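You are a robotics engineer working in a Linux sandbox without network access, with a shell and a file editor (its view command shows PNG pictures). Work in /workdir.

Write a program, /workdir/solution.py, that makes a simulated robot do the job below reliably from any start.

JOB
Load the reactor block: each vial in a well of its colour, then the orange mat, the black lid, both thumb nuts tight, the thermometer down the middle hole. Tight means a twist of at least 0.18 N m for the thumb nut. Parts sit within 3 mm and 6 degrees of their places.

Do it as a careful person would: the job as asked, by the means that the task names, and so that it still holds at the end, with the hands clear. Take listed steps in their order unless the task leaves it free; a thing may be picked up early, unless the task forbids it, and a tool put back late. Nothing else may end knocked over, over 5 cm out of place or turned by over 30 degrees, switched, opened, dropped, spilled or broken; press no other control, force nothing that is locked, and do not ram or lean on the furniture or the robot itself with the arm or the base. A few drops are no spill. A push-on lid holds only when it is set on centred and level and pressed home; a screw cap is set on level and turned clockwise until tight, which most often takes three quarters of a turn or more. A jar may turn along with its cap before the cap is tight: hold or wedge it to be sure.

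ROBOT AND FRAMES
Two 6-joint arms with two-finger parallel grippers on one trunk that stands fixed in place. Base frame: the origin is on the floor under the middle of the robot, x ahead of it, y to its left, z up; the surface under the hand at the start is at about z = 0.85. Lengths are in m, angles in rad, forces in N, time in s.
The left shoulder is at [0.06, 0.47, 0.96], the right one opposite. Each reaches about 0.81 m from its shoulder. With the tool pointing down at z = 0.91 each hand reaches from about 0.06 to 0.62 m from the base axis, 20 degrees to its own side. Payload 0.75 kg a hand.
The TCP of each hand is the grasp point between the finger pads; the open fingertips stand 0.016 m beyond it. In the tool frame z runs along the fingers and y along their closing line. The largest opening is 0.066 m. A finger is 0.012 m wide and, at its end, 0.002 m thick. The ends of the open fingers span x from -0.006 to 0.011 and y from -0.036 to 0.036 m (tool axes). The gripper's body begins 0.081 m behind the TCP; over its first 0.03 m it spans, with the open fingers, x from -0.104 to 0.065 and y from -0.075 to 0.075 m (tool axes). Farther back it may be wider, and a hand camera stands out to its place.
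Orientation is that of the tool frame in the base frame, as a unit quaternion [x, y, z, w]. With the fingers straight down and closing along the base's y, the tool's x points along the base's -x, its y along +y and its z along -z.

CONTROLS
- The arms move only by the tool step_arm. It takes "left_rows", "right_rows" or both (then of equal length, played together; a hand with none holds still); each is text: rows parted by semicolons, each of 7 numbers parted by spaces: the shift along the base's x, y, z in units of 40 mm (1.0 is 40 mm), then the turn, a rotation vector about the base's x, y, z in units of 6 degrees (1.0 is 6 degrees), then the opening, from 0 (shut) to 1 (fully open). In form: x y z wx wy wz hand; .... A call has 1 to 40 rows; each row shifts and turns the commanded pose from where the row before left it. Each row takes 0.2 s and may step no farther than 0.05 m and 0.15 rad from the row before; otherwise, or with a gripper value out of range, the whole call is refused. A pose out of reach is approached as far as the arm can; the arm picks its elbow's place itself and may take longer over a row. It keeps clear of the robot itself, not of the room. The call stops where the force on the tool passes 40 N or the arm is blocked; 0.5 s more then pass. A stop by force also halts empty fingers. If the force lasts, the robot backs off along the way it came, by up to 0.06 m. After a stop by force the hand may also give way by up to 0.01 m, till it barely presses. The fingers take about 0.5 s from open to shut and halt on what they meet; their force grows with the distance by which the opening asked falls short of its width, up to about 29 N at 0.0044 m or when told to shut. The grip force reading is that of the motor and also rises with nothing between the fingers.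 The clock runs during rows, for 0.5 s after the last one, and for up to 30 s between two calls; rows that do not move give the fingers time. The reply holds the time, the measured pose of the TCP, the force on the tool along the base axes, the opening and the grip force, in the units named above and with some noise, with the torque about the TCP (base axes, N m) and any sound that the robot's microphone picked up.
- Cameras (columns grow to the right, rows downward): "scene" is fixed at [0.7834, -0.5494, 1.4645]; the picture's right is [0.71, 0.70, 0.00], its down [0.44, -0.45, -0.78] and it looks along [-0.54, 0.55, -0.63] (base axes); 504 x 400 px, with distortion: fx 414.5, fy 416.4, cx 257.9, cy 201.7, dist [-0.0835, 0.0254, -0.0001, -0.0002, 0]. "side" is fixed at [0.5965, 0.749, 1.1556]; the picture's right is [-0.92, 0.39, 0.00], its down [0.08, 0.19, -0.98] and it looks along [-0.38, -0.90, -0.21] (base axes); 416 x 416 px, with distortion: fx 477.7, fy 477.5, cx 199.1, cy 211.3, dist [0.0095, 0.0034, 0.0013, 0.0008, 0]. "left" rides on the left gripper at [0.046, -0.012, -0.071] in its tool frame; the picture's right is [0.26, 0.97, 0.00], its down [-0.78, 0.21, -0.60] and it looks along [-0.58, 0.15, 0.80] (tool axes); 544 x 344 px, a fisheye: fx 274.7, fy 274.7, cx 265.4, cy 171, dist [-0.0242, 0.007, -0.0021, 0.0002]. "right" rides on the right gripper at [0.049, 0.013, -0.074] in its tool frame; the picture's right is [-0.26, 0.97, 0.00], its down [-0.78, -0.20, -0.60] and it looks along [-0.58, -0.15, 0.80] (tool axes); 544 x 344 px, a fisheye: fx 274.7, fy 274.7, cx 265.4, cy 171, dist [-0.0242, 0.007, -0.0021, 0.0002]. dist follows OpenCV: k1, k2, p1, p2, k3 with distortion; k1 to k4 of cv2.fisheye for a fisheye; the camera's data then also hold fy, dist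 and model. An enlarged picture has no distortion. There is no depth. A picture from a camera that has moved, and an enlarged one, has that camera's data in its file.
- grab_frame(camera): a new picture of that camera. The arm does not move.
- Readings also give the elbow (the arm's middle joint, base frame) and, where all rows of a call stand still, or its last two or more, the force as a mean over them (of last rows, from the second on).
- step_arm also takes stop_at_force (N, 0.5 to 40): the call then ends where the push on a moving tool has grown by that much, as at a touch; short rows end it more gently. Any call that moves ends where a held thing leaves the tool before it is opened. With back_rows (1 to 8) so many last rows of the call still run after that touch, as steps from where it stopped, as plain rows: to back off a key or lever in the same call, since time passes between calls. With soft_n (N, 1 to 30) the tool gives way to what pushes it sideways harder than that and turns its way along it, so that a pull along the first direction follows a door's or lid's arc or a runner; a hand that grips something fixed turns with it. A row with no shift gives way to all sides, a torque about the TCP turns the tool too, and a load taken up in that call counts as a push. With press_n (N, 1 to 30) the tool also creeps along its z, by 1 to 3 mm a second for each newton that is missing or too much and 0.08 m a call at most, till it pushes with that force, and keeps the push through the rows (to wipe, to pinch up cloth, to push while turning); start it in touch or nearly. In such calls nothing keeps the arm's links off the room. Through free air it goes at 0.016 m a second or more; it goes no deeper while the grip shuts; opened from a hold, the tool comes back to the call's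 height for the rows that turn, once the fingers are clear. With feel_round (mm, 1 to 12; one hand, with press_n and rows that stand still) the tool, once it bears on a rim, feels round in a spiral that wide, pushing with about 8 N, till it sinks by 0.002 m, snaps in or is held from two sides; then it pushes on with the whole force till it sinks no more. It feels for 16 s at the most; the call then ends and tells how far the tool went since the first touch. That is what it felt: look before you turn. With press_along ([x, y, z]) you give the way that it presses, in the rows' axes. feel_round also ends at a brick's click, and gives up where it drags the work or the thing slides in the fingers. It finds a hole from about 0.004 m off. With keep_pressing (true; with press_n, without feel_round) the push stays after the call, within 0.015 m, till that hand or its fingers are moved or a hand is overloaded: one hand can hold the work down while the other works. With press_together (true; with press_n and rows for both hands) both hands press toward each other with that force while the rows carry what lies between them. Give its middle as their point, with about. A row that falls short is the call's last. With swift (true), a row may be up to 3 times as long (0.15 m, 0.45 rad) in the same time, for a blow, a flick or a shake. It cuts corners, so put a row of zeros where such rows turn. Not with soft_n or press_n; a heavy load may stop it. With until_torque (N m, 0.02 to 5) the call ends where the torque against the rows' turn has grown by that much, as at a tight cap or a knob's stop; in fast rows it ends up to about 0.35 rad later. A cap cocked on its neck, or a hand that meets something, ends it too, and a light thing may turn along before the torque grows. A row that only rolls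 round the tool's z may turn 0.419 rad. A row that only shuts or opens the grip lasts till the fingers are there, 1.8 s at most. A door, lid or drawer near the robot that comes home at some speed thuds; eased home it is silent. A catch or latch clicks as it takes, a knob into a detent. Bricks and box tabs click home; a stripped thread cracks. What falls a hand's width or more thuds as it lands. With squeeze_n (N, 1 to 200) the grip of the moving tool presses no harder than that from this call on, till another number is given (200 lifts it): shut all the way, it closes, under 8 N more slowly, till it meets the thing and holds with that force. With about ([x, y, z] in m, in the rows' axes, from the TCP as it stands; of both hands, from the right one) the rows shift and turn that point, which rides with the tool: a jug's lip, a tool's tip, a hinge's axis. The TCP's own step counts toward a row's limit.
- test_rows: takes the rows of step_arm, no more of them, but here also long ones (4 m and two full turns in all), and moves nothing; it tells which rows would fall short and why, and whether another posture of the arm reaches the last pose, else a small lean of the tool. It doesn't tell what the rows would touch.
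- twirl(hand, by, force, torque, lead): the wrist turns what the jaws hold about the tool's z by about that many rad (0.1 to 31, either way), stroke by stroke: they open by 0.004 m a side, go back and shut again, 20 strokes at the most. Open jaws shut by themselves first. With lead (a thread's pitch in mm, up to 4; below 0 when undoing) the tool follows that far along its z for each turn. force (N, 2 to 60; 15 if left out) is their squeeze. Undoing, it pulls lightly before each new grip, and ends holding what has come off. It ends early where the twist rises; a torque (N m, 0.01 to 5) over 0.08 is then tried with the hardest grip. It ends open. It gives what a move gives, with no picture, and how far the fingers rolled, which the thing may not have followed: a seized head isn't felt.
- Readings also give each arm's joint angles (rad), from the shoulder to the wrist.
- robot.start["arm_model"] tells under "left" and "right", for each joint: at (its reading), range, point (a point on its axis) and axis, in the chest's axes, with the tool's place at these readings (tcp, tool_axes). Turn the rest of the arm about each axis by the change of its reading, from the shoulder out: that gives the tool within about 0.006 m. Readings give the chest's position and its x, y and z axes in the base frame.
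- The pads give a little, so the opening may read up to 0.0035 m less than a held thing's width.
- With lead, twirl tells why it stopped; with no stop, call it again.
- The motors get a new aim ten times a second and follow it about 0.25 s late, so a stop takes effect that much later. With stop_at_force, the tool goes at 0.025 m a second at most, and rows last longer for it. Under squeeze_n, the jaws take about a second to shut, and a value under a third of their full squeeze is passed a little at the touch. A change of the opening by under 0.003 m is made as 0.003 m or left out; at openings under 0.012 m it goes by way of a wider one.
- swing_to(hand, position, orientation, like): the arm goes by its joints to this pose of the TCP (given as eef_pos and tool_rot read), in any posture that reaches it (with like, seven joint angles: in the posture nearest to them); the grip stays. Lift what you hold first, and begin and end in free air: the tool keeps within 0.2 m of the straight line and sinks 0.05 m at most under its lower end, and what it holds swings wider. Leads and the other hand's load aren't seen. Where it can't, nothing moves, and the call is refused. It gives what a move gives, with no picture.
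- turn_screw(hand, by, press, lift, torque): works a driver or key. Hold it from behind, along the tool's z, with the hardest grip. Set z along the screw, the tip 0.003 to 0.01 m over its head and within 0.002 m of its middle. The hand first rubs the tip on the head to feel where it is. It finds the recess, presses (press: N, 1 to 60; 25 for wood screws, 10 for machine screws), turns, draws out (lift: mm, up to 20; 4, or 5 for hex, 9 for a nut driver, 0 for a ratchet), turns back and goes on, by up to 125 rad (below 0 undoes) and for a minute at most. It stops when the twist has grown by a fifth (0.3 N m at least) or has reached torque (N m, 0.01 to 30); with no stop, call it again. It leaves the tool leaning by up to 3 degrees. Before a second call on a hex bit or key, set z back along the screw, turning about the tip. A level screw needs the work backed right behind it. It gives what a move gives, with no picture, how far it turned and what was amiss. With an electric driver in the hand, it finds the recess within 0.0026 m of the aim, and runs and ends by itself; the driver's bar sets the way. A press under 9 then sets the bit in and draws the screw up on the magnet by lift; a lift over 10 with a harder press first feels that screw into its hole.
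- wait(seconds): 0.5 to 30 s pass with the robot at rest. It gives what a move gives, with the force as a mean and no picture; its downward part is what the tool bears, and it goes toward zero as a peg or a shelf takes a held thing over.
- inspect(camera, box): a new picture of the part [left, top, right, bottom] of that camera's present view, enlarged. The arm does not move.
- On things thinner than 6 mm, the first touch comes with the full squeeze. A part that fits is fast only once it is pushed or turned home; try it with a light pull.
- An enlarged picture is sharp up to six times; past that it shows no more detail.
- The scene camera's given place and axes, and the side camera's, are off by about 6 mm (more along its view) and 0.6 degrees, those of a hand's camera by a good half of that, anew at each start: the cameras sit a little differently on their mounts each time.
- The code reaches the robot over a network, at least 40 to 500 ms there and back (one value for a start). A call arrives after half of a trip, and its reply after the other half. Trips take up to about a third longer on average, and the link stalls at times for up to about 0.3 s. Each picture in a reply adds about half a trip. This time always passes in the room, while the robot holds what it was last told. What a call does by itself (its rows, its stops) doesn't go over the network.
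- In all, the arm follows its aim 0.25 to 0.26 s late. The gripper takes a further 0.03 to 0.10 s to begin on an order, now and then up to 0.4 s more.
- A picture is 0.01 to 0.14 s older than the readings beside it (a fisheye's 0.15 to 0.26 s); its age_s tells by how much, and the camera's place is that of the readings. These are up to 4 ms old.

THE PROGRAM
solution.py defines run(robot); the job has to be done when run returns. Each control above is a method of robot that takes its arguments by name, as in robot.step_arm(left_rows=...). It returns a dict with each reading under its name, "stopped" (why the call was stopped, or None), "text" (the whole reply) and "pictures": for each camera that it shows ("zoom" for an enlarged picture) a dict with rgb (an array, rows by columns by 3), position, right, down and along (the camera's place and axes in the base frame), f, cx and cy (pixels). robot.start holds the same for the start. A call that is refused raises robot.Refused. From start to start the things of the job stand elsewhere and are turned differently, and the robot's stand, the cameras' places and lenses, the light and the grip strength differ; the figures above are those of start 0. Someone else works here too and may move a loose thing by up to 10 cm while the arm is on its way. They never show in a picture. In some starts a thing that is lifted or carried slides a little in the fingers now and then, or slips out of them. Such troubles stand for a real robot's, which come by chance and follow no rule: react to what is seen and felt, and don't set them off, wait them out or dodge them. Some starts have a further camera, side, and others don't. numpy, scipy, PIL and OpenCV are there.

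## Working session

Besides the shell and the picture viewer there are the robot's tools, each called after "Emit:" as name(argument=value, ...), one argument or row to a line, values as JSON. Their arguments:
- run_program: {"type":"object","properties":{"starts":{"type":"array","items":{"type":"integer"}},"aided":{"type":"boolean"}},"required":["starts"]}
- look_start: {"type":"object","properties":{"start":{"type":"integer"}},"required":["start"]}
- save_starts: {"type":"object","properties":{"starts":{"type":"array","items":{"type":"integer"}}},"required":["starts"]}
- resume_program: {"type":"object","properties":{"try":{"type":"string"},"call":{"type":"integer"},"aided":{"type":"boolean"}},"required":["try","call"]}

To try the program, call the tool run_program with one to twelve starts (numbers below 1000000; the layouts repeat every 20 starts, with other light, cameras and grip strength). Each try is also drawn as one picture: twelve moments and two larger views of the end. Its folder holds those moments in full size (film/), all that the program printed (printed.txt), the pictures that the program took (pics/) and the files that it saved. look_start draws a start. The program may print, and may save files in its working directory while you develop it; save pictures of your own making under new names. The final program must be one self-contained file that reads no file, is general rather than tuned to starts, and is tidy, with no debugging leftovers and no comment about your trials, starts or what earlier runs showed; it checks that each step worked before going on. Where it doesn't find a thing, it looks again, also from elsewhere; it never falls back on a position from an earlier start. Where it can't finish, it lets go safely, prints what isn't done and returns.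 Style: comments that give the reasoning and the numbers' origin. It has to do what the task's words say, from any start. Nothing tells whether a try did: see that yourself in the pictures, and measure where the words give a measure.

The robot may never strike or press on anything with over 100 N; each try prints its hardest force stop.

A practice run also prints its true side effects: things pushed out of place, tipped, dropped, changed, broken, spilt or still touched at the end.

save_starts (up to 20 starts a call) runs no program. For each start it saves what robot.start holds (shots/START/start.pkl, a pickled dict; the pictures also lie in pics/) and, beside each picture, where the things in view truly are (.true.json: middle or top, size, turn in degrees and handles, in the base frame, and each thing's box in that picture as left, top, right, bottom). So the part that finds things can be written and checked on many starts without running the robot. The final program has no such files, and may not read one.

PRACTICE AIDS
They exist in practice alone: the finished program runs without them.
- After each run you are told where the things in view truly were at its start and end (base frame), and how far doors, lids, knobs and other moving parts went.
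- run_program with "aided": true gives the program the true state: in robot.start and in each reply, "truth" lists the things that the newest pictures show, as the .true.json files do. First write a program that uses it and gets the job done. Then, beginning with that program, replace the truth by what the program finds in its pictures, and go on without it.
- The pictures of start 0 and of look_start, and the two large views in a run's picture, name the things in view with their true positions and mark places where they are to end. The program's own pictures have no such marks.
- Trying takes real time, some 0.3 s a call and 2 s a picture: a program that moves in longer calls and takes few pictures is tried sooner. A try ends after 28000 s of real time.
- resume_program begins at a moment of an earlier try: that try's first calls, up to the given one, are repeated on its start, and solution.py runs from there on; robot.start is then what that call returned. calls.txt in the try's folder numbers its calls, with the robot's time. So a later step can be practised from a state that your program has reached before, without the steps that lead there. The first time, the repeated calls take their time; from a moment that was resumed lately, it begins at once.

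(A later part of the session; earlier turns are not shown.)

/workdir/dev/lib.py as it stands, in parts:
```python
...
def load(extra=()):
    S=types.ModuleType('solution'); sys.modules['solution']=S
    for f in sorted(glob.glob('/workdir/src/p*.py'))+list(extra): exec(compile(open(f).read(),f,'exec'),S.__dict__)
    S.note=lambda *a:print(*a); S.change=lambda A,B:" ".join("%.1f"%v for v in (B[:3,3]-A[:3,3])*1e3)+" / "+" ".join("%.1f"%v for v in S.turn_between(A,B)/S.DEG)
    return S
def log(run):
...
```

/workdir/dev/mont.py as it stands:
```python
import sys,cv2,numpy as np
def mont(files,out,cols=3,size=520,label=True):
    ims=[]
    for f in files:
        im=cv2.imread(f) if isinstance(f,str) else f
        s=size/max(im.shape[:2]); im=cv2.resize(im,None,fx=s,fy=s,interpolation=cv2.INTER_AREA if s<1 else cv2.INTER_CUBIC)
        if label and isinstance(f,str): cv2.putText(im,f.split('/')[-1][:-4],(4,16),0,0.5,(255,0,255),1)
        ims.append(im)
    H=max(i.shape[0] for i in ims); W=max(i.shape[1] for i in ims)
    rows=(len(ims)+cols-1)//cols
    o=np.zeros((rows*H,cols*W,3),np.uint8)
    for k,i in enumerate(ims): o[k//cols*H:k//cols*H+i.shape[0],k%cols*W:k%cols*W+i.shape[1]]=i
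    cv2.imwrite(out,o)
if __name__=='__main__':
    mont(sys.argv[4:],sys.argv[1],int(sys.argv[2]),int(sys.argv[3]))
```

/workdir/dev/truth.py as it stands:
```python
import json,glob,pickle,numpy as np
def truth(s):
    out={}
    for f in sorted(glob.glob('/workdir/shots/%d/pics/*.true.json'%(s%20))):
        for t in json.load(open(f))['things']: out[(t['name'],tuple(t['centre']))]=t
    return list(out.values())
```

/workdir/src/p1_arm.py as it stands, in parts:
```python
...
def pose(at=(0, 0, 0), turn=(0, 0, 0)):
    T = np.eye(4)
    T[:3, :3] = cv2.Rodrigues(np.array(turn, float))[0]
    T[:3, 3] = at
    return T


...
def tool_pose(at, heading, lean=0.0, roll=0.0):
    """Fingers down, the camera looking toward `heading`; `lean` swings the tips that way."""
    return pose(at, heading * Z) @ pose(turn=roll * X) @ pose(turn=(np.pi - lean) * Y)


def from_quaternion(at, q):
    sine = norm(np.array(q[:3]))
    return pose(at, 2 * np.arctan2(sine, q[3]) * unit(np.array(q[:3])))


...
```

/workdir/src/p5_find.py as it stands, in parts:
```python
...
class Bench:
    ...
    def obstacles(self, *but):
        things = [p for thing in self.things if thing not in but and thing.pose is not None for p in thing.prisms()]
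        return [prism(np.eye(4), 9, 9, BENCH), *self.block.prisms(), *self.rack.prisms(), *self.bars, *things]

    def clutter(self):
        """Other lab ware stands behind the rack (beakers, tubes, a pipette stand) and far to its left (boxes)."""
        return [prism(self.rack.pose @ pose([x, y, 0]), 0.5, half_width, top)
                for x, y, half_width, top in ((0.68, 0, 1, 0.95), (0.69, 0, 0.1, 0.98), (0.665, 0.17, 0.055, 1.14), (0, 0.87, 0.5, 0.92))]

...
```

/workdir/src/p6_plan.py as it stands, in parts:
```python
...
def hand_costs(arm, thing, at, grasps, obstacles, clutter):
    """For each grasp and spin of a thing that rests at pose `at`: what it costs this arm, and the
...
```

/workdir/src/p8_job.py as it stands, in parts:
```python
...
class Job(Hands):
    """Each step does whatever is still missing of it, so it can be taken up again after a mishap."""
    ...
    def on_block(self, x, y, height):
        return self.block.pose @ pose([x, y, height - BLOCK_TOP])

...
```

```bash
cd /workdir; cat > dev/k7.py <<'E'
from lib import *
import itertools
S=load()
L=log('023_start318'); N=[l.split() for l in open('runs/023_start318/notes.txt') if l[0].isdigit()]
tw=[]
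for x in N:
    if x[2]=='turned':
        r=L[int(x[0])][2]; T=S.from_quaternion(r['right_eef_pos'],r['right_tool_rot']); tw.append(round(-np.dot(r['right_ft_torque'],T[:3,2]),2))
print(np.array(tw))
for n in range(20):
    st=pickle.load(open('shots/%d/start.pkl'%n,'rb')); rob=types.SimpleNamespace(start=st); job=S.Job(rob); D={t['name']:t for t in truth(n)}
    job.block.pose=S.pose([*D['reactor block']['centre'][:2],S.BLOCK_TOP],(D['reactor block']['yaw']%180)*S.DEG*S.Z); job.rack.pose=S.pose([*(np.array(D['thermometer']['centre'][:2])-[.084,.063]),S.RACK_TOP])
    out=[]
    for stud in job.block.studs:
        nut=job.nuts[0]; nut.pose=job.on_block(stud[0],0,.919); o=[]
        for arm in job.arms:
            for lean in range(0,50,5):
                g=S.tool_pose(nut.grip_height*S.Z,0,lean*S.DEG)@S.pose(-S.PAD*[lean>0,0,1])
                c=S.hand_costs(arm,nut,nut.pose,g[None],job.obstacles(nut),job.clutter())[0][0]-(lean/25)**2
                k=int((c<2.5).sum())
                if k>2: o.append('%s%d:%d'%(arm.side[0],lean,k))
                if k>15: break
        out.append((nut.pose[:2,3].round(3).tolist(),' '.join(o) if not any(s.startswith(('r0:2','l0:2')) for s in o) else 'upright'))
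    print(n,D['reactor block']['centre'][:2],out)
E
python3 dev/k7.py
```

```text
[ 0.05 -0.02  0.02  0.06  0.03 -0.11 -0.03 -0.1  -0.16 -0.11 -0.03 -0.05 -0.06 -0.17 -0.06 -0.06 -0.07 -0.1  -0.07 -0.08]
0 [0.391, -0.184] [([0.4, -0.273], 'upright'), ([0.382, -0.095], 'upright')]
1 [0.387, -0.066] [([0.39, -0.155], 'upright'), ([0.384, 0.023], 'upright')]
2 [0.373, -0.133] [([0.376, -0.222], 'upright'), ([0.37, -0.044], 'upright')]
3 [0.378, -0.171] [([0.378, -0.26], 'upright'), ([0.378, -0.082], 'upright')]
4 [0.453, -0.207] [([0.455, -0.296], 'upright'), ([0.451, -0.118], 'upright')]
5 [0.413, -0.2] [([0.413, -0.289], 'upright'), ([0.413, -0.111], 'upright')]
6 [0.366, -0.036] [([0.371, -0.125], 'upright'), ([0.361, 0.053], 'upright')]
7 [0.429, -0.151] [([0.418, -0.239], 'upright'), ([0.44, -0.063], 'upright')]
8 [0.382, -0.164] [([0.384, -0.253], 'upright'), ([0.38, -0.075], 'upright')]
9 [0.443, -0.175] [([0.446, -0.264], 'upright'), ([0.44, -0.086], 'upright')]
10 [0.42, -0.212] [([0.417, -0.301], 'upright'), ([0.423, -0.123], 'upright')]
11 [0.388, -0.235] [([0.382, -0.324], 'upright'), ([0.394, -0.146], 'upright')]
12 [0.435, -0.231] [([0.455, -0.318], 'upright'), ([0.415, -0.144], 'upright')]
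13 [0.39, -0.06] [([0.39, -0.149], 'upright'), ([0.39, 0.029], 'upright')]
14 [0.438, -0.212] [([0.446, -0.301], 'upright'), ([0.43, -0.123], 'upright')]
15 [0.397, -0.138] [([0.406, -0.227], 'upright'), ([0.388, -0.049], 'upright')]
16 [0.435, -0.198] [([0.415, -0.285], 'upright'), ([0.455, -0.111], 'upright')]
17 [0.44, -0.01] [([0.44, -0.099], 'upright'), ([0.44, 0.079], 'upright')]
18 [0.49, -0.11] [([0.49, -0.199], 'upright'), ([0.49, -0.021], 'r20:4 r25:6 r30:7 r35:8 r40:9 r45:9 l30:4 l35:6 l40:7 l45:7')]
19 [0.373, -0.138] [([0.361, -0.226], 'upright'), ([0.385, -0.05], 'upright')]
```

```bash
cd /workdir && wc -l src/*.py && cat src/p1*.py
```

```text
  395 src/p1_arm.py
  259 src/p2_vision.py
  158 src/p3_calibrate.py
  238 src/p4_things.py
  254 src/p5_find.py
   87 src/p6_plan.py
  134 src/p7_handle.py
  294 src/p8_job.py
 1819 total
"""Loads the reactor block: vials, mat, lid, thumb nuts, thermometer."""
import copy
import itertools

import cv2
import numpy as np
from scipy import ndimage
from scipy.optimize import least_squares

MM = 0.001
DEG = np.pi / 180
X, Y, Z = np.eye(3)


class Trouble(Exception):
    """A step did not work out; the message says what was seen or felt."""


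# ---------------------------------------------------------------- poses (4 x 4 matrices)

def pose(at=(0, 0, 0), turn=(0, 0, 0)):
    T = np.eye(4)
    T[:3, :3] = cv2.Rodrigues(np.array(turn, float))[0]
    T[:3, 3] = at
    return T


def turns(axis, angles):
    """A pose for each angle, turned that far about the unit axis."""
    K, angles = np.zeros((4, 4)), np.asarray(angles, float)[..., None, None]
    K[:3, :3] = np.cross(np.eye(3), axis)
    return np.eye(4) + np.sin(angles) * K + (1 - np.cos(angles)) * (K @ K)


def inverse(T):
    return np.linalg.inv(T)


def carry(T, points):
    return np.asarray(points) @ T[:3, :3].T + T[:3, 3]


def shifted(T, by):
    return pose(by) @ T


def unit(v):
    return v / np.maximum(np.linalg.norm(v, axis=-1, keepdims=True), 1e-12)


def norm(v):
    return np.linalg.norm(v, axis=-1)


def turn_between(A, B):
    """The rotation vector, in base axes, that takes pose A's axes to B's."""
    return cv2.Rodrigues(B[:3, :3] @ A[:3, :3].T)[0].ravel()


def between(A, B, share):
    T = pose(turn=share * turn_between(A, B)) @ A
    T[:3, 3] = A[:3, 3] + share * (B[:3, 3] - A[:3, 3])
    return T


def tool_pose(at, heading, lean=0.0, roll=0.0):
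    """Fingers down, the camera looking toward `heading`; `lean` swings the tips that way."""
    return pose(at, heading * Z) @ pose(turn=roll * X) @ pose(turn=(np.pi - lean) * Y)


def from_quaternion(at, q):
    sine = norm(np.array(q[:3]))
    return pose(at, 2 * np.arctan2(sine, q[3]) * unit(np.array(q[:3])))


# ---------------------------------------------------------------- the arm

# Links as robot.start["arm_model"] gives them: upper arm with a 60 mm crank, forearm, hand.
AXES = (Z, Y, Y, Z, Y, Z)
LINKS = ((0, 0, 0), (0.0595, 0, 0.3), (0, 0, 0.2), (0, 0, 0.1), (0, 0, 0.105), (0, 0, 0.0947))
HAND_LENGTH = 0.1997
# Its joint ranges less a margin; the elbow also keeps 20 degrees off the stretched pose.
JOINT_LOW = np.array([-2.9, -1.7, 0.5, -2.6, 0.25, -2.95])
JOINT_HIGH = np.array([2.9, 1.17, 2.9, 2.6, 2.13, 2.95])
# Rough link masses (kg) and their places: they only shape the sag, whose size is calibrated.
MASSES = ((0, (0, 0, 0)), (0.8, (0.03, 0, 0.15)), (0.35, (0, 0, 0.1)), (0.4, (0, 0, 0.05)),
          (0.15, (0, 0, 0.1)), (0.6, (-0.02, 0, 0.005)))
# Expected size of the arm's errors: 6 joint zeros (rad), sag of joints 2 to 5 (rad per N m),
# the stand's shift and tilt, the camera's shift and turn on its mount.
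ERROR_SIZE = np.r_[[2 * DEG] * 6, 0.2 * DEG, 0.3 * DEG, 0.5 * DEG, 0.5 * DEG,
                   [2 * MM] * 3, [0.4 * DEG] * 2, [6 * MM] * 3, [0.4 * DEG] * 3]
FULL_OPENING = 66 * MM
TIP = 16 * MM  # the fingertips, beyond the TCP
PAD = np.array([3 * MM, 0, TIP - 2 * MM])  # the fingers slope inward, so they pinch here, with their tips
BENCH = 0.85
SAFE_HEIGHT = 0.96  # 2 cm over the tallest part, the thermometer in its tube


def finger_points(opening):
    """Points over each finger, in tool axes. They were measured in side views: the rows give
    a height over the tip, x of the back and front, y of the inner and outer face."""
    cuts = MM * np.array([[0, -1.7, 8.3, 0, 1.6], [45, -18, 17, 4.5, 22.4], [62, -27, 28, 6.2, 28], [72, -25, 25, 7.2, 28]])
    up = np.arange(0, 73, 4) * MM
    back, front, inner, outer = (np.interp(up, cuts[:, 0], column) for column in cuts[:, 1:].T)
    finger = np.concatenate([np.c_[x, opening / 2 + y, TIP - up] for x in np.linspace(back, front, 4) for y in (inner, outer)])
    return np.array([finger, finger * [1, -1, 1]])


def hand_points(opening):
    """The fingers and the underside of the gripper's body: the rail with the camera, and the nose."""
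    rail, nose = np.mgrid[-31:66:8, -78:79:13, -72:-71], np.mgrid[-104:-31:12, -52:53:13, -81:-80]
    return np.vstack([*finger_points(opening), MM * rail.reshape(3, -1).T, MM * nose.reshape(3, -1).T])


class Arm:
    """One arm. Poses are true ones: the readings corrected by the calibrated errors."""

    def __init__(self, robot, side):
        start = robot.start
        self.robot, self.side = robot, side
        self.shoulder = np.add(start["arm_model"][side]["point"][1], start["chest position"])
        self.errors = np.zeros(len(ERROR_SIZE))
        self.reply = start
        self.mount = inverse(self.read_pose()) @ camera_pose(start["pictures"][side])
        self.bench_colour = bench_colour(start["pictures"][side]["rgb"])
        self.first_picture = Picture(self, start["pictures"][side])
        self.q = self.solve(self.read_pose())
        self.aim = self.solve(tool_pose(start[side + "_eef_pos"], 0))
        self.opening = FULL_OPENING
        self.load = self.held = self.origin = None  # what it holds, its pose in the tool's axes, where it was
        self.keep_off = []  # obstacles that stand above SAFE_HEIGHT

    def read(self, name):
        return np.array(self.reply[f"{self.side}_{name}"])

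    def read_pose(self):
        return from_quaternion(self.read("eef_pos"), self.read("tool_rot"))

    def chain(self, q):
        """The frame of each joint, then the tool's."""
        frames, T = [], pose(self.shoulder)
        for axis, angle, link in zip(AXES, q, LINKS):
            T = T @ pose(turn=axis * angle)
            frames.append(T)
            T = T @ pose(link)
        return frames + [T]

    def solve(self, T):
        """Joint angles, elbow up, for poses of the ideal arm; NaN where it is too far."""
        d = T[..., :3, 3] - HAND_LENGTH * T[..., :3, 2] - self.shoulder
        upper, fore, span = np.hypot(0.0595, 0.3), 0.3, norm(d)
        span = np.where((span < upper + fore) & (span > 0.05), span, np.nan)
        line = np.arctan2(norm(d[..., :2]), d[..., 2])
        q1 = np.arctan2(d[..., 1], d[..., 0])
        q2 = line - np.arccos((upper**2 + span**2 - fore**2) / (2 * upper * span)) - np.arctan2(0.0595, 0.3)
        pitch = line + np.arccos((fore**2 + span**2 - upper**2) / (2 * fore * span))
        W = turns(Y, -pitch) @ turns(Z, -q1) @ T
        return np.stack([q1, q2, pitch - q2, np.arctan2(W[..., 1, 2], W[..., 0, 2]),
                         np.arccos(np.clip(W[..., 2, 2], -1, 1)), np.arctan2(W[..., 2, 1], -W[..., 2, 0])], -1)

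    def torques(self, q):
        """What the links' weight puts on each joint, N m."""
        frames = np.array(self.chain(q)[:6])
        mass = np.array([m for m, _ in MASSES])
        moment = mass[:, None] * [carry(F, c) for F, (_, c) in zip(frames, MASSES)]
        lever = np.cumsum(moment[::-1], 0)[::-1] - np.cumsum(mass[::-1])[::-1, None] * frames[:, :3, 3]
        axes = np.einsum("kij,kj->ki", frames[:, :3, :3], AXES)
        return 9.81 * (lever[:, 0] * axes[:, 1] - lever[:, 1] * axes[:, 0])

    def sag(self, q, errors):
        """True minus read joint angles: wrong zeros, and flex under load."""
        return errors[:6] + np.r_[0, errors[6:10], 0] * self.torques(q)

    def dead_band(self, q):
        """Half the change of command that friction swallows when a joint reverses (rad, measured)."""
        return 0.003 + 0.0015 * abs(self.torques(q))

    def stand(self, errors):
        return pose(self.shoulder + errors[10:13], [*errors[13:15], 0]) @ pose(-self.shoulder)

    def tool_at(self, q, errors=None):
        errors = self.errors if errors is None else errors
        return self.stand(errors) @ self.chain(q + self.sag(q, errors))[-1]

    def camera_in_tool(self, errors=None):
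        errors = self.errors if errors is None else errors
        return shifted(self.mount, errors[15:18]) @ pose(turn=errors[18:21])

    @property
    def tool(self):
        return self.tool_at(self.q)

    def joints_for(self, T):
        """The joint readings at which the tool truly has pose T."""
        true = self.solve(inverse(self.stand(self.errors)) @ T)
        if np.isnan(true).any():
            return true
        return true - self.sag(true - self.errors[:6], self.errors)

    def room(self, T):
        """How far (rad) the joints stay within their ranges at these poses; below 0 if they don't."""
        q = self.solve(inverse(self.stand(self.errors)) @ T) - self.errors[:6]
        margins = np.minimum(q - JOINT_LOW, JOINT_HIGH - q) * [1, 1, 0.6, 1, 1, 1]  # a straight elbow wobbles
        return np.nan_to_num(margins.min(-1), nan=-1)

    def bearing(self, point):
        return np.arctan2(point[1] - self.shoulder[1], point[0] - self.shoulder[0])

    # ---- moving

    def send(self, aims, **options):
        """Commands a list of joint angles, one to a row, and reads where the arm has got to."""
        poses = [self.chain(q)[-1] for q in [self.aim, *aims]]
        rows, longest = [], 2.94 if options.get("swift") else 0.98  # a row may take 0.05 m and 0.15 rad, or thrice that
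        for A, B in zip(poses, poses[1:]):
            step, turn = B[:3, 3] - A[:3, 3], turn_between(A, B)
            parts = int(max(norm(step) / 0.05, norm(turn) / 0.15) / longest) + 1
            row = [*step / parts / 0.04, *turn / parts / (6 * DEG), self.opening / FULL_OPENING]
            rows += [" ".join(f"{v:.5f}" for v in row)] * parts
        for first in range(0, len(rows), 40):
            self.reply = self.robot.step_arm(**{self.side + "_rows": ";".join(rows[first:first + 40])}, **options)
            if self.reply["stopped"]:
                self.take_up()
                if "stop_at_force" in options or "until_torque" in options:
                    return
                raise Trouble(f"the {self.side} arm stopped: {self.reply['stopped']}")
        self.aim, self.q = aims[-1], self.solve(self.read_pose())

    def take_up(self):
        """After a move that the robot ended by itself, the command is taken to lie where it stands."""
        q = self.solve(self.read_pose())
        self.aim, self.q = self.aim + q - self.q, q

    def follow(self, path, **options):
        """Moves through joint angles. Each joint's command leads by its dead band, and ends
        in the middle of that band, where the joint does not creep."""
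        bias, band = self.aim - self.q, self.dead_band(path[-1])
        aims, lead, last = [], np.zeros(6), self.q
        for q in path:
            moves = abs(q - last) > 0.6e-3
            lead = np.where(moves, np.sign(q - last) * band, lead)
            last = np.where(moves, q, last)
            aims.append(last + bias + lead)
        self.send(aims + [aims[-1]] * 2 + [last + bias], **options)

    def rest(self):
        """Waits till the joints stand still; near full stretch they go on for seconds."""
        for _ in range(8):
            before = self.q
            self.send([self.aim])
            if abs(self.q - before).max() < 1.5e-3:
                break

    def straight(self, T, step):
        """The joint angles along the tool's straight way to T, `step` apart."""
        A = self.tool
        rows = int(max(norm(T[:3, 3] - A[:3, 3]) / step, norm(turn_between(A, T)) / 0.12)) + 1
        path = [self.joints_for(between(A, T, k / rows)) for k in range(1, rows + 1)]
        if np.isnan(path).any():
            raise Trouble("a place is out of reach")
        return path

    def line(self, T, step=25 * MM):
        self.follow(self.straight(T, step))

    def lowest(self, T):
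        """The height of the lowest point of the fingers and their load at pose T."""
        points = finger_points(self.opening).reshape(-1, 3)
        if self.load:
            points = np.vstack([points, carry(self.held, self.load.hull)])
        return carry(T, points)[:, 2].min()

    def over(self, T):
        """T raised to a safe height, with the tips swung outward if the arm is too short for that."""
        at = T[:3, 3]
        for lean in np.arange(0, 50, 4) * DEG:
            high = pose(at, lean * np.cross(unit((at - self.shoulder) * [1, 1, 0]), Z)) @ shifted(T, -at)
            high = shifted(high, max(SAFE_HEIGHT - self.lowest(high), 0) * Z)
            if self.room(high) > 0:
                return high
        raise Trouble("a place is out of reach")

    def swing(self, T):
        """Goes to T over everything on the bench: up, across by the joints (which never leaves
        their ranges), and down."""
        if self.lowest(self.tool) < SAFE_HEIGHT - 5 * MM:
            self.line(self.over(self.tool))
        high = self.over(T)
        goal = self.joints_for(high)
        rows = int(max(abs(goal - self.q) / [0.07, 0.07, 0.09, 0.12, 0.12, 0.13])) + 1
        path = np.linspace(self.q, goal, rows + 1)[1:]
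        for q in path:  # where that way sags, the shoulder lifts; where it bulges toward tall things, the hand draws back
            tool = self.tool_at(q)
            q[1] -= max(SAFE_HEIGHT - self.lowest(tool), 0) / norm((tool[:3, 3] - self.shoulder)[:2])
            while self.keep_off and gap(carry(tool := self.tool_at(q), hand_points(self.opening)), self.keep_off).min() < 12 * MM:
                if self.room(tool := shifted(tool, -4 * MM * X)) < -0.1:
                    break
                q[:] = self.joints_for(tool)
        self.follow(path)
        if high[2, 3] > T[2, 3] + MM:
            self.line(T)

    def sunk(self, points, height):
        """The joint angles at which the shoulder alone has brought points of the tool to a height."""
        q = self.q.copy()
        for _ in range(2):
            here = carry(self.tool_at(q), points).mean(0)
            q[1] += (here[2] - height) / norm((here - self.shoulder)[:2])
        return q

    def level(self, points):
        return carry(self.tool, points)[:, 2].mean()

    def sink(self, points, height, path=None):
        """Brings points of the tool down to a height: along a path, or else by the shoulder alone,
        which keeps the aim best (to 0.3 mm). The joints are soft, about 1 N a millimetre, so what is
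        in the way just leaves the tool short, even after a further nudge. Gives by how much."""
        def by_shoulder(to):
            q = self.sunk(points, to)
            return np.linspace(self.q, q, int(abs(q[1] - self.q[1]) / 0.008) + 2)[1:]

        bias = self.aim - self.q
        self.follow(by_shoulder(height) if path is None else path)
        while (before := self.level(points)) > height + 1.5 * MM:
            self.follow(by_shoulder(max(height, before - 4 * MM)))
            note("  nudge", round((before - height) * 1e3, 1), round((self.level(points) - height) * 1e3, 1))  # DEV
            if self.level(points) > before - MM:
                break
        short = self.level(points) - height
        if short > 2.5 * MM:  # stop pressing
            self.send([self.q + bias])
        return short

    def slide_down(self, T, points):
        """Goes straight down to T, a centimetre at a time. False if something holds the tool up."""
        way = self.level(points) - carry(T, points)[:, 2].mean()
        for height in np.linspace(way, 0, int(abs(way) / (10 * MM)) + 2)[1:]:
            stage = shifted(T, height * Z)
            short = self.sink(points, carry(stage, points)[:, 2].mean(), self.straight(stage, 4 * MM))
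            note("  slide", round(height * 1e3), round(short * 1e3, 1), change(stage, self.tool))  # DEV
            if short > 3 * MM:
                return False
        return True

    def take_aim(self, T, points, hover, within):
        """Goes to `hover` over pose T, to where the shoulder alone will bring points of the tool
        to their places in that pose. Each order lands about 0.6 mm off, and the big joints stick
        too much for small steps. So the wrist swings out and back, always from the same side,
        till it is on aim."""
        goal = carry(T, points)
        height, wrist = goal[:, 2].mean(), np.eye(6)[3:]
        over = self.joints_for(T)
        over[1] -= hover / norm((goal.mean(0) - self.shoulder)[:2])
        self.line(self.tool_at(over), 12 * MM)
        for attempt in range(12):
            q = self.sunk(points, height)
            here = carry(self.tool_at(q), points)
            miss = (goal - here)[:, :2]
            note("  aim", attempt, (miss * 1e3).round(1).tolist(), round((carry(self.tool, points)[:, 2].mean() - height) * 1e3, 1), "q3", self.q[2].round(2))  # DEV
            if norm(miss).max() < within * (1 + attempt / 8):
                return
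            if norm(miss).max() > 3.5 * MM or abs(self.q - over)[3:].max() > 0.04:
                self.line(self.tool_at(over))
                continue
            slope = np.array([(carry(self.tool_at(q + 1e-3 * joint), points) - here)[:, :2].ravel() for joint in wrist]).T / 1e-3
            step = np.linalg.solve(slope.T @ slope + 1e-4 * np.eye(3), slope.T @ miss.ravel())
            back = self.q + (0.7 if attempt else 1) * step @ wrist  # part of a later miss is chance
            self.follow([back + 0.008 * wrist.sum(0)] * 2 + [back])

    def grip(self, opening, rows=2, **options):
        self.opening = opening
        self.send([self.aim] * rows, **options)

    def grips(self, thing):
        return abs(self.read("gripper_width") + 1.5 * MM - thing.width) < 3.5 * MM  # the pads give up to 3.5 mm

    def look(self, points=None):
        """A picture from the hand's camera: all its view, or enlarged to these points."""
        self.rest()
        if points is None:
            return Picture(self, self.robot.grab_frame(camera=self.side)["pictures"][self.side])
        size = np.array(self.first_picture.open.shape[::-1])
        uv = self.first_picture.project(points, self.tool @ self.camera_in_tool()).clip(0, size)
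        half = np.clip(np.ptp(uv, axis=0).max() / 2 + 15, 45, size.min() / 2)
        middle = np.clip((uv.min(0) + uv.max(0)) / 2, half, size - half)
        box = [int(v) for v in (*middle - half, *middle + half)]
        return Picture(self, self.robot.inspect(camera=self.side, box=box)["pictures"]["zoom"])


def camera_pose(shot):
    T = np.eye(4)
    T[:3] = np.c_[shot["right"], shot["down"], shot["along"], shot["position"]]
    U, _, V = np.linalg.svd(T[:3, :3])
    T[:3, :3] = U @ V
    return T
```

```bash
cd /workdir && cat src/p2*.py
```

```text
# ---------------------------------------------------------------- pictures

# The patch of bench within the arms' reach, and the grid of its top views.
AREA_LOW, AREA_HIGH = np.array([0.17, -0.45]), np.array([0.70, 0.47])
GRID = np.stack(np.meshgrid(*[np.arange(a, b, MM) for a, b in zip(AREA_LOW, AREA_HIGH)], indexing="ij"), -1)
# Colours are balanced so that the bench is grey. The paints then have these hues, and white has this cast.
HUES = {"red": 0, "yellow": 46, "green": 139, "blue": 224, "purple": 267, "orange": 14}
WHITE = np.float32([0.97, 1, 1.14])


def bench_colour(rgb):
    """The bench's colour, scaled to a mean of 1: it fills most of a picture's brighter half."""
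    rgb = rgb.reshape(-1, 3).astype(np.float32)
    bright = rgb[rgb.sum(1) > np.median(rgb.sum(1))]
    return np.median(bright / bright.mean(1, keepdims=True), 0)


def tint(colour):
    """A function of RGB values: how strongly they have this colour, about 0.5 for full paint."""
    def strength(rgb):
        r, g, b = np.moveaxis(rgb, -1, 0)
        chroma = (r - (g + b) / 2 + 0.866j * (g - b)) * np.exp(-1j * HUES[colour] * DEG)
        return np.maximum(chroma.real - 2 * abs(chroma.imag), 0) / (np.maximum(np.maximum(r, g), b) + 25)
    return strength


def lightness(rgb):
    return 0.5 * np.log(rgb.sum(-1) + 40)


def vividness(rgb):
    return np.ptp(rgb / WHITE, axis=-1) / (rgb.max(-1) + 25)


def darkness(rgb):
    return -lightness(rgb)


def contrast(inside, outside, feature):
    """How much a feature falls going outward, or without one how much the colour changes at all.
    1 is the least that counts as an edge, about three times the pictures' grain."""
    if feature:
        return (feature(inside) - feature(outside)) / 0.03
    return norm(inside - outside) / ((inside + outside).sum(-1) / 2 + 60) / 0.012


class Picture:
    """A hand camera's picture, whole (fisheye) or enlarged (pinhole)."""

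    def __init__(self, arm, shot):
        self.arm = arm
        self.rgb = cv2.GaussianBlur(shot["rgb"] / arm.bench_colour, (0, 0), 0.6)
        self.f, self.middle = shot["f"], np.array([shot["cx"], shot["cy"]])
        self.lens = shot["dist"] if shot.get("model") == "fisheye" else None
        # The picture's axes are given finer than the tool's, but its place wanders by a millimetre or two.
        T = camera_pose(shot) @ inverse(arm.mount)
        self.q = arm.solve(shifted(T, arm.read("eef_pos") - T[:3, 3]))
        self.opening = float(arm.read("gripper_width"))
        self.locate()

    def locate(self):
        """Works out from the arm's calibration where the camera was and what the fingers hide."""
        self.tool = self.arm.tool_at(self.q)
        self.camera = self.tool @ self.arm.camera_in_tool()
        self.eye = self.camera[:3, 3]
        self.open = np.ones(self.rgb.shape[:2], np.float32)
        self.open = self.without(*(carry(self.tool, finger) for finger in finger_points(self.opening))).open
        if self.lens is not None:  # the lens leaves the corners black
            rows, columns = np.indices(self.open.shape)
            self.open *= np.hypot(columns - self.middle[0], rows - self.middle[1]) < 1.0 * self.f

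    def without(self, *bodies):
        """This picture, less what these convex bodies (given as points) hide."""
        other = copy.copy(self)
        other.open = self.open.copy()
        for points in bodies:
            outline = cv2.convexHull(np.int32(self.project(points).clip(-9999, 9999)))
            cv2.fillConvexPoly(other.open, outline, 0)
            cv2.polylines(other.open, [outline], True, 0, int(self.f / 150) + 1)
        return other

    def hides(self, points, place):
        """Whether a body stands nearer to the eye than a place does, as seen from above."""
        return norm(points[:, :2].mean(0) - self.eye[:2]) < norm(place[:2] - self.eye[:2]) - 5 * MM

    def project(self, points, camera=None):
        P = carry(inverse(self.camera if camera is None else camera), points)
        x, y, z = P[..., 0], P[..., 1], P[..., 2]
        if self.lens is None:
            scale = 1 / np.maximum(z, 1e-3)
        else:
            r = np.sqrt(x * x + y * y) + 1e-9
            angle = np.arctan2(r, z)
            scale = angle * np.polyval([*self.lens[3::-1], 1], angle * angle) / r
        return P[..., :2] * (self.f * scale)[..., None] + self.middle

    def sample(self, uv, layer=None):
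        """The picture's colours (or another layer's values) at these places; 0 outside it."""
        flat = uv.reshape(-1, uv.shape[-2], 2).astype(np.float32)
        values = cv2.remap(self.rgb if layer is None else layer, flat, None, cv2.INTER_LINEAR)
        return values.reshape(uv.shape[:-1] + values.shape[2:])

    def shows(self, points):
        return self.sample(self.project(points), self.open) > 0.99

    def from_above(self, height):
        """The level plane at this height on GRID, and where it is in view."""
        uv = self.project(np.dstack([GRID, np.full(GRID.shape[:2], height)]))
        return self.sample(uv), self.sample(uv, self.open) > 0.99

    def across(self, T, curve):
        """For a curve at pose T: its places in the picture, the outward normals there, and the size of a pixel."""
        points, along, outward = carry(T, curve[:, :3]), curve[:, 3:6] @ T[:3, :3].T, curve[:, 6:] @ T[:3, :3].T
        uv = self.project(points)
        normal = unit(self.project(points + 1e-4 * along) - uv) @ [[0, 1], [-1, 0]]
        normal *= np.sign(np.sum(normal * (self.project(points + 1e-4 * outward) - uv), 1))[:, None]
        return uv, normal, norm(points - self.eye) / self.f

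    def edges(self, T, curve, feature, reach):
        """Seeks the edge across each point of a curve, within `reach` metres. Gives its place,
        its normal, the size of a pixel there, and which points have an edge."""
        uv, normal, pixel = self.across(T, curve)
        width = max(reach / np.median(pixel), 2.0)
        steps = np.arange(-int(2 * width) - 3, int(2 * width) + 4) / 2
        rgb = self.sample(uv[:, None] + steps[:, None] * normal[:, None])
        rise = contrast(rgb[:, :-4], rgb[:, 4:], feature)
        steps, rows = steps[2:-2], np.arange(len(uv))
        peak = 1 + np.argmax((rise * np.exp(-0.5 * (steps / width) ** 2))[:, 1:-1], 1)
        before, top, after = (rise[rows, peak + k] for k in (-1, 0, 1))
        offset = steps[peak] + np.clip(0.25 * (after - before) / np.maximum(2 * top - before - after, 1e-6), -0.5, 0.5)
        return uv + offset[:, None] * normal, normal, pixel, top > 1

    def seek(self, outline, T, span):
        """The shift across the line of sight, up to `span`, that lays most of an outline on edges."""
        curves = [(curve, feature) for curve, feature in outline(carry(inverse(T), self.eye)) if len(curve)]
        sight = unit(carry(T, curves[0][0][:, :3]).mean(0) - self.eye)
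        right = unit(np.cross(self.camera[:3, 1], sight))
        shifts = np.mgrid[-1:1:29j, -1:1:29j].reshape(2, -1).T @ [right, np.cross(sight, right)] * span
        score = 0
        for curve, feature in curves:
            _, normal, pixel = self.across(T, curve)
            uv = self.project(carry(T, curve[:, :3]) + shifts[:, None])
            aside = normal * np.maximum(span / 14 / pixel, 1)[:, None]
            rise = contrast(self.sample(uv - aside), self.sample(uv + aside), feature)
            score += np.where(self.sample(uv, self.open) > 0.99, np.tanh(rise.clip(0) / 8), 0.3).sum(1)
        return shifts[np.argmax(score * (1 - 0.1 * (norm(shifts) / span) ** 2))]


# ---------------------------------------------------------------- fitting outlines to edges
# An outline is a function of the eye's place in the thing's axes. It gives a list of
# (curve, feature); a curve's rows hold a point, the direction along it and the one outward.

def circle(radius, z=0.0, centre=(0, 0), count=24):
    angle = np.arange(count) * 2 * np.pi / count
    out = np.c_[np.cos(angle), np.sin(angle), 0 * angle]
    return np.c_[radius * out + [*centre, z], np.cross(Z, out), out]


def segment(a, b, outward, count=10):
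    share = (np.arange(count)[:, None] + 0.5) / count
    return np.c_[a + share * np.subtract(b, a), np.tile(np.r_[np.subtract(b, a), outward], (count, 1))]


def near_arc(eye, radius, z, outward, count=36):
    """The part of a circle round the z axis that faces the eye; `outward` is up or down."""
    curve = circle(radius, z, count=count)
    curve = curve[np.sum(curve[:, 6:8] * unit(eye[:2] - curve[:, :2]), 1) > 0.25]
    curve[:, 6:] = outward * Z
    return curve


def flanks(eye, radius, low, high, count=12):
    """The two straight edges that the eye sees of a cylinder round the z axis."""
    half = np.arccos(min(radius / norm(eye[:2]), 1))
    out = [np.array([np.cos(a), np.sin(a), 0]) for a in np.arctan2(eye[1], eye[0]) + np.array([-half, half])]
    return np.vstack([segment(radius * o + low * Z, radius * o + high * Z, o, count) for o in out])


def fit(outline, guess, pictures, spread, reaches=(3 * MM, 1.5 * MM, 0.7 * MM), span=0.0, hidden=True):
    """The pose near `guess` at which the outline lies on the pictures' edges, and the share
    of its visible points that do. `spread` is how far off the guess may be in the thing's own
    axes: three shifts, three turns. With `span`, the outline is first sought as a whole."""
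    x, stiffness = np.zeros(6), np.diag(1 / np.square(spread))
    if span:
        x[:3] = pictures[0].seek(outline, guess, span) @ guess[:3, :3]
    for reach in reaches:
        T = guess @ pose(x[:3], x[3:])
        found, in_view = [], 0
        for picture in pictures:
            for curve, feature in outline(carry(inverse(T), picture.eye)):
                if hidden and len(curve):
                    curve = curve[picture.shows(carry(T, curve[:, :3]))]
                if len(curve):
                    uv, normal, pixel, ok = picture.edges(T, curve, feature, reach)
                    found.append((picture, curve[ok, :3], uv[ok], normal[ok], pixel[ok]))
                    in_view += len(curve)
        if sum(len(f[1]) for f in found) < 8:
            return T, 0.0
        pixel = np.concatenate([f[4] for f in found])
        # An edge is good to a third of a pixel plus 0.1 mm, or 0.3 mm between views. Neighbours
        # err alike, so a picture's points count as twenty independent ones at most.
        noise = (0.1 * MM if len(pictures) == 1 else 0.3 * MM) + pixel / 3
        worth = min(1, 20 * len(pictures) / len(pixel)) / noise**2

        def misses(v):
            T = guess @ pose(v[:3], v[3:])
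            return pixel * np.concatenate([np.sum((p.project(carry(T, P)) - uv) * n, 1) for p, P, uv, n, _ in found])

        miss = misses(x)
        slope = np.array([misses(x + 1e-5 * e) - miss for e in np.eye(6)]).T / 1e-5
        step = np.zeros(6)
        for slack in (1, 0.5, 0.25, 0.15, 0.1):
            weight = worth / (1 + ((miss + slope @ step) / np.maximum(slack * reach, noise)) ** 2)
            step = -np.linalg.solve(slope.T * weight @ slope + stiffness, slope.T * weight @ miss + stiffness @ x)
        x = x + step
    return guess @ pose(x[:3], x[3:]), np.sum(abs(miss + slope @ step) < 2 * noise) / max(in_view, 16)


# ---------------------------------------------------------------- finding round things in top views

def ring_mean(level, inner, outer):
    """At each cell of a top view, the mean over the ring between these radii (mm)."""
    size = int(outer) + 1
    r = np.hypot(*np.mgrid[-size:size + 1, -size:size + 1])
    kernel = np.clip(outer - r + 0.5, 0, 1) * np.clip(r - inner + 0.5 + (inner == 0), 0, 1)
    return cv2.filter2D(level.astype(np.float32), -1, kernel / kernel.sum())


def peaks(score, least, apart=9, most=25):
    """The places (x, y) of the highest local maxima in a top view."""
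    cells = np.argwhere((score > least) & (score == cv2.dilate(score, np.ones((2 * apart + 1,) * 2))))
    return GRID[tuple(cells[np.argsort(-score[tuple(cells.T)])[:most]].T)]


def match(pattern, spots, stretch=0.2):
    """Lays a plane pattern over the spots, letting it stretch a little. Gives the indices of
    the pattern's points that were met, and their spots."""
    a, b = pattern[:, :2] @ [1, 1j], spots @ [1, 1j]
    i, j = np.nonzero(np.triu(abs(a - a[:, None]) > 0.7 * abs(a - a[:, None]).max()))
    k, m = np.nonzero(b != b[:, None])
    ratio = (b[m] - b[k]) / (a[j] - a[i])[:, None]
    pair, other = np.nonzero(abs(abs(ratio) - 1) < stretch)
    if not len(pair):
        return [], []
    laid = b[k[other], None] + ratio[pair, other, None] * (a - a[i[pair], None])
    gaps = abs(laid[:, :, None] - b)
    best = gaps[np.argmin(np.minimum(gaps.min(2), 5 * MM).sum(1))]
    met = np.nonzero(best.min(1) < 5 * MM)[0]
    return met, spots[best.argmin(1)[met]]


def level_pose(pattern, spots, height):
    """The level pose that takes the pattern's points nearest to the spots."""
    a, b = pattern[:, :2] @ [1, 1j], spots @ [1, 1j]
    turn = np.angle(np.vdot(a - a.mean(), b - b.mean()))
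    middle = b.mean() - np.exp(1j * turn) * a.mean()
    return pose([middle.real, middle.imag, height], turn * Z)
```

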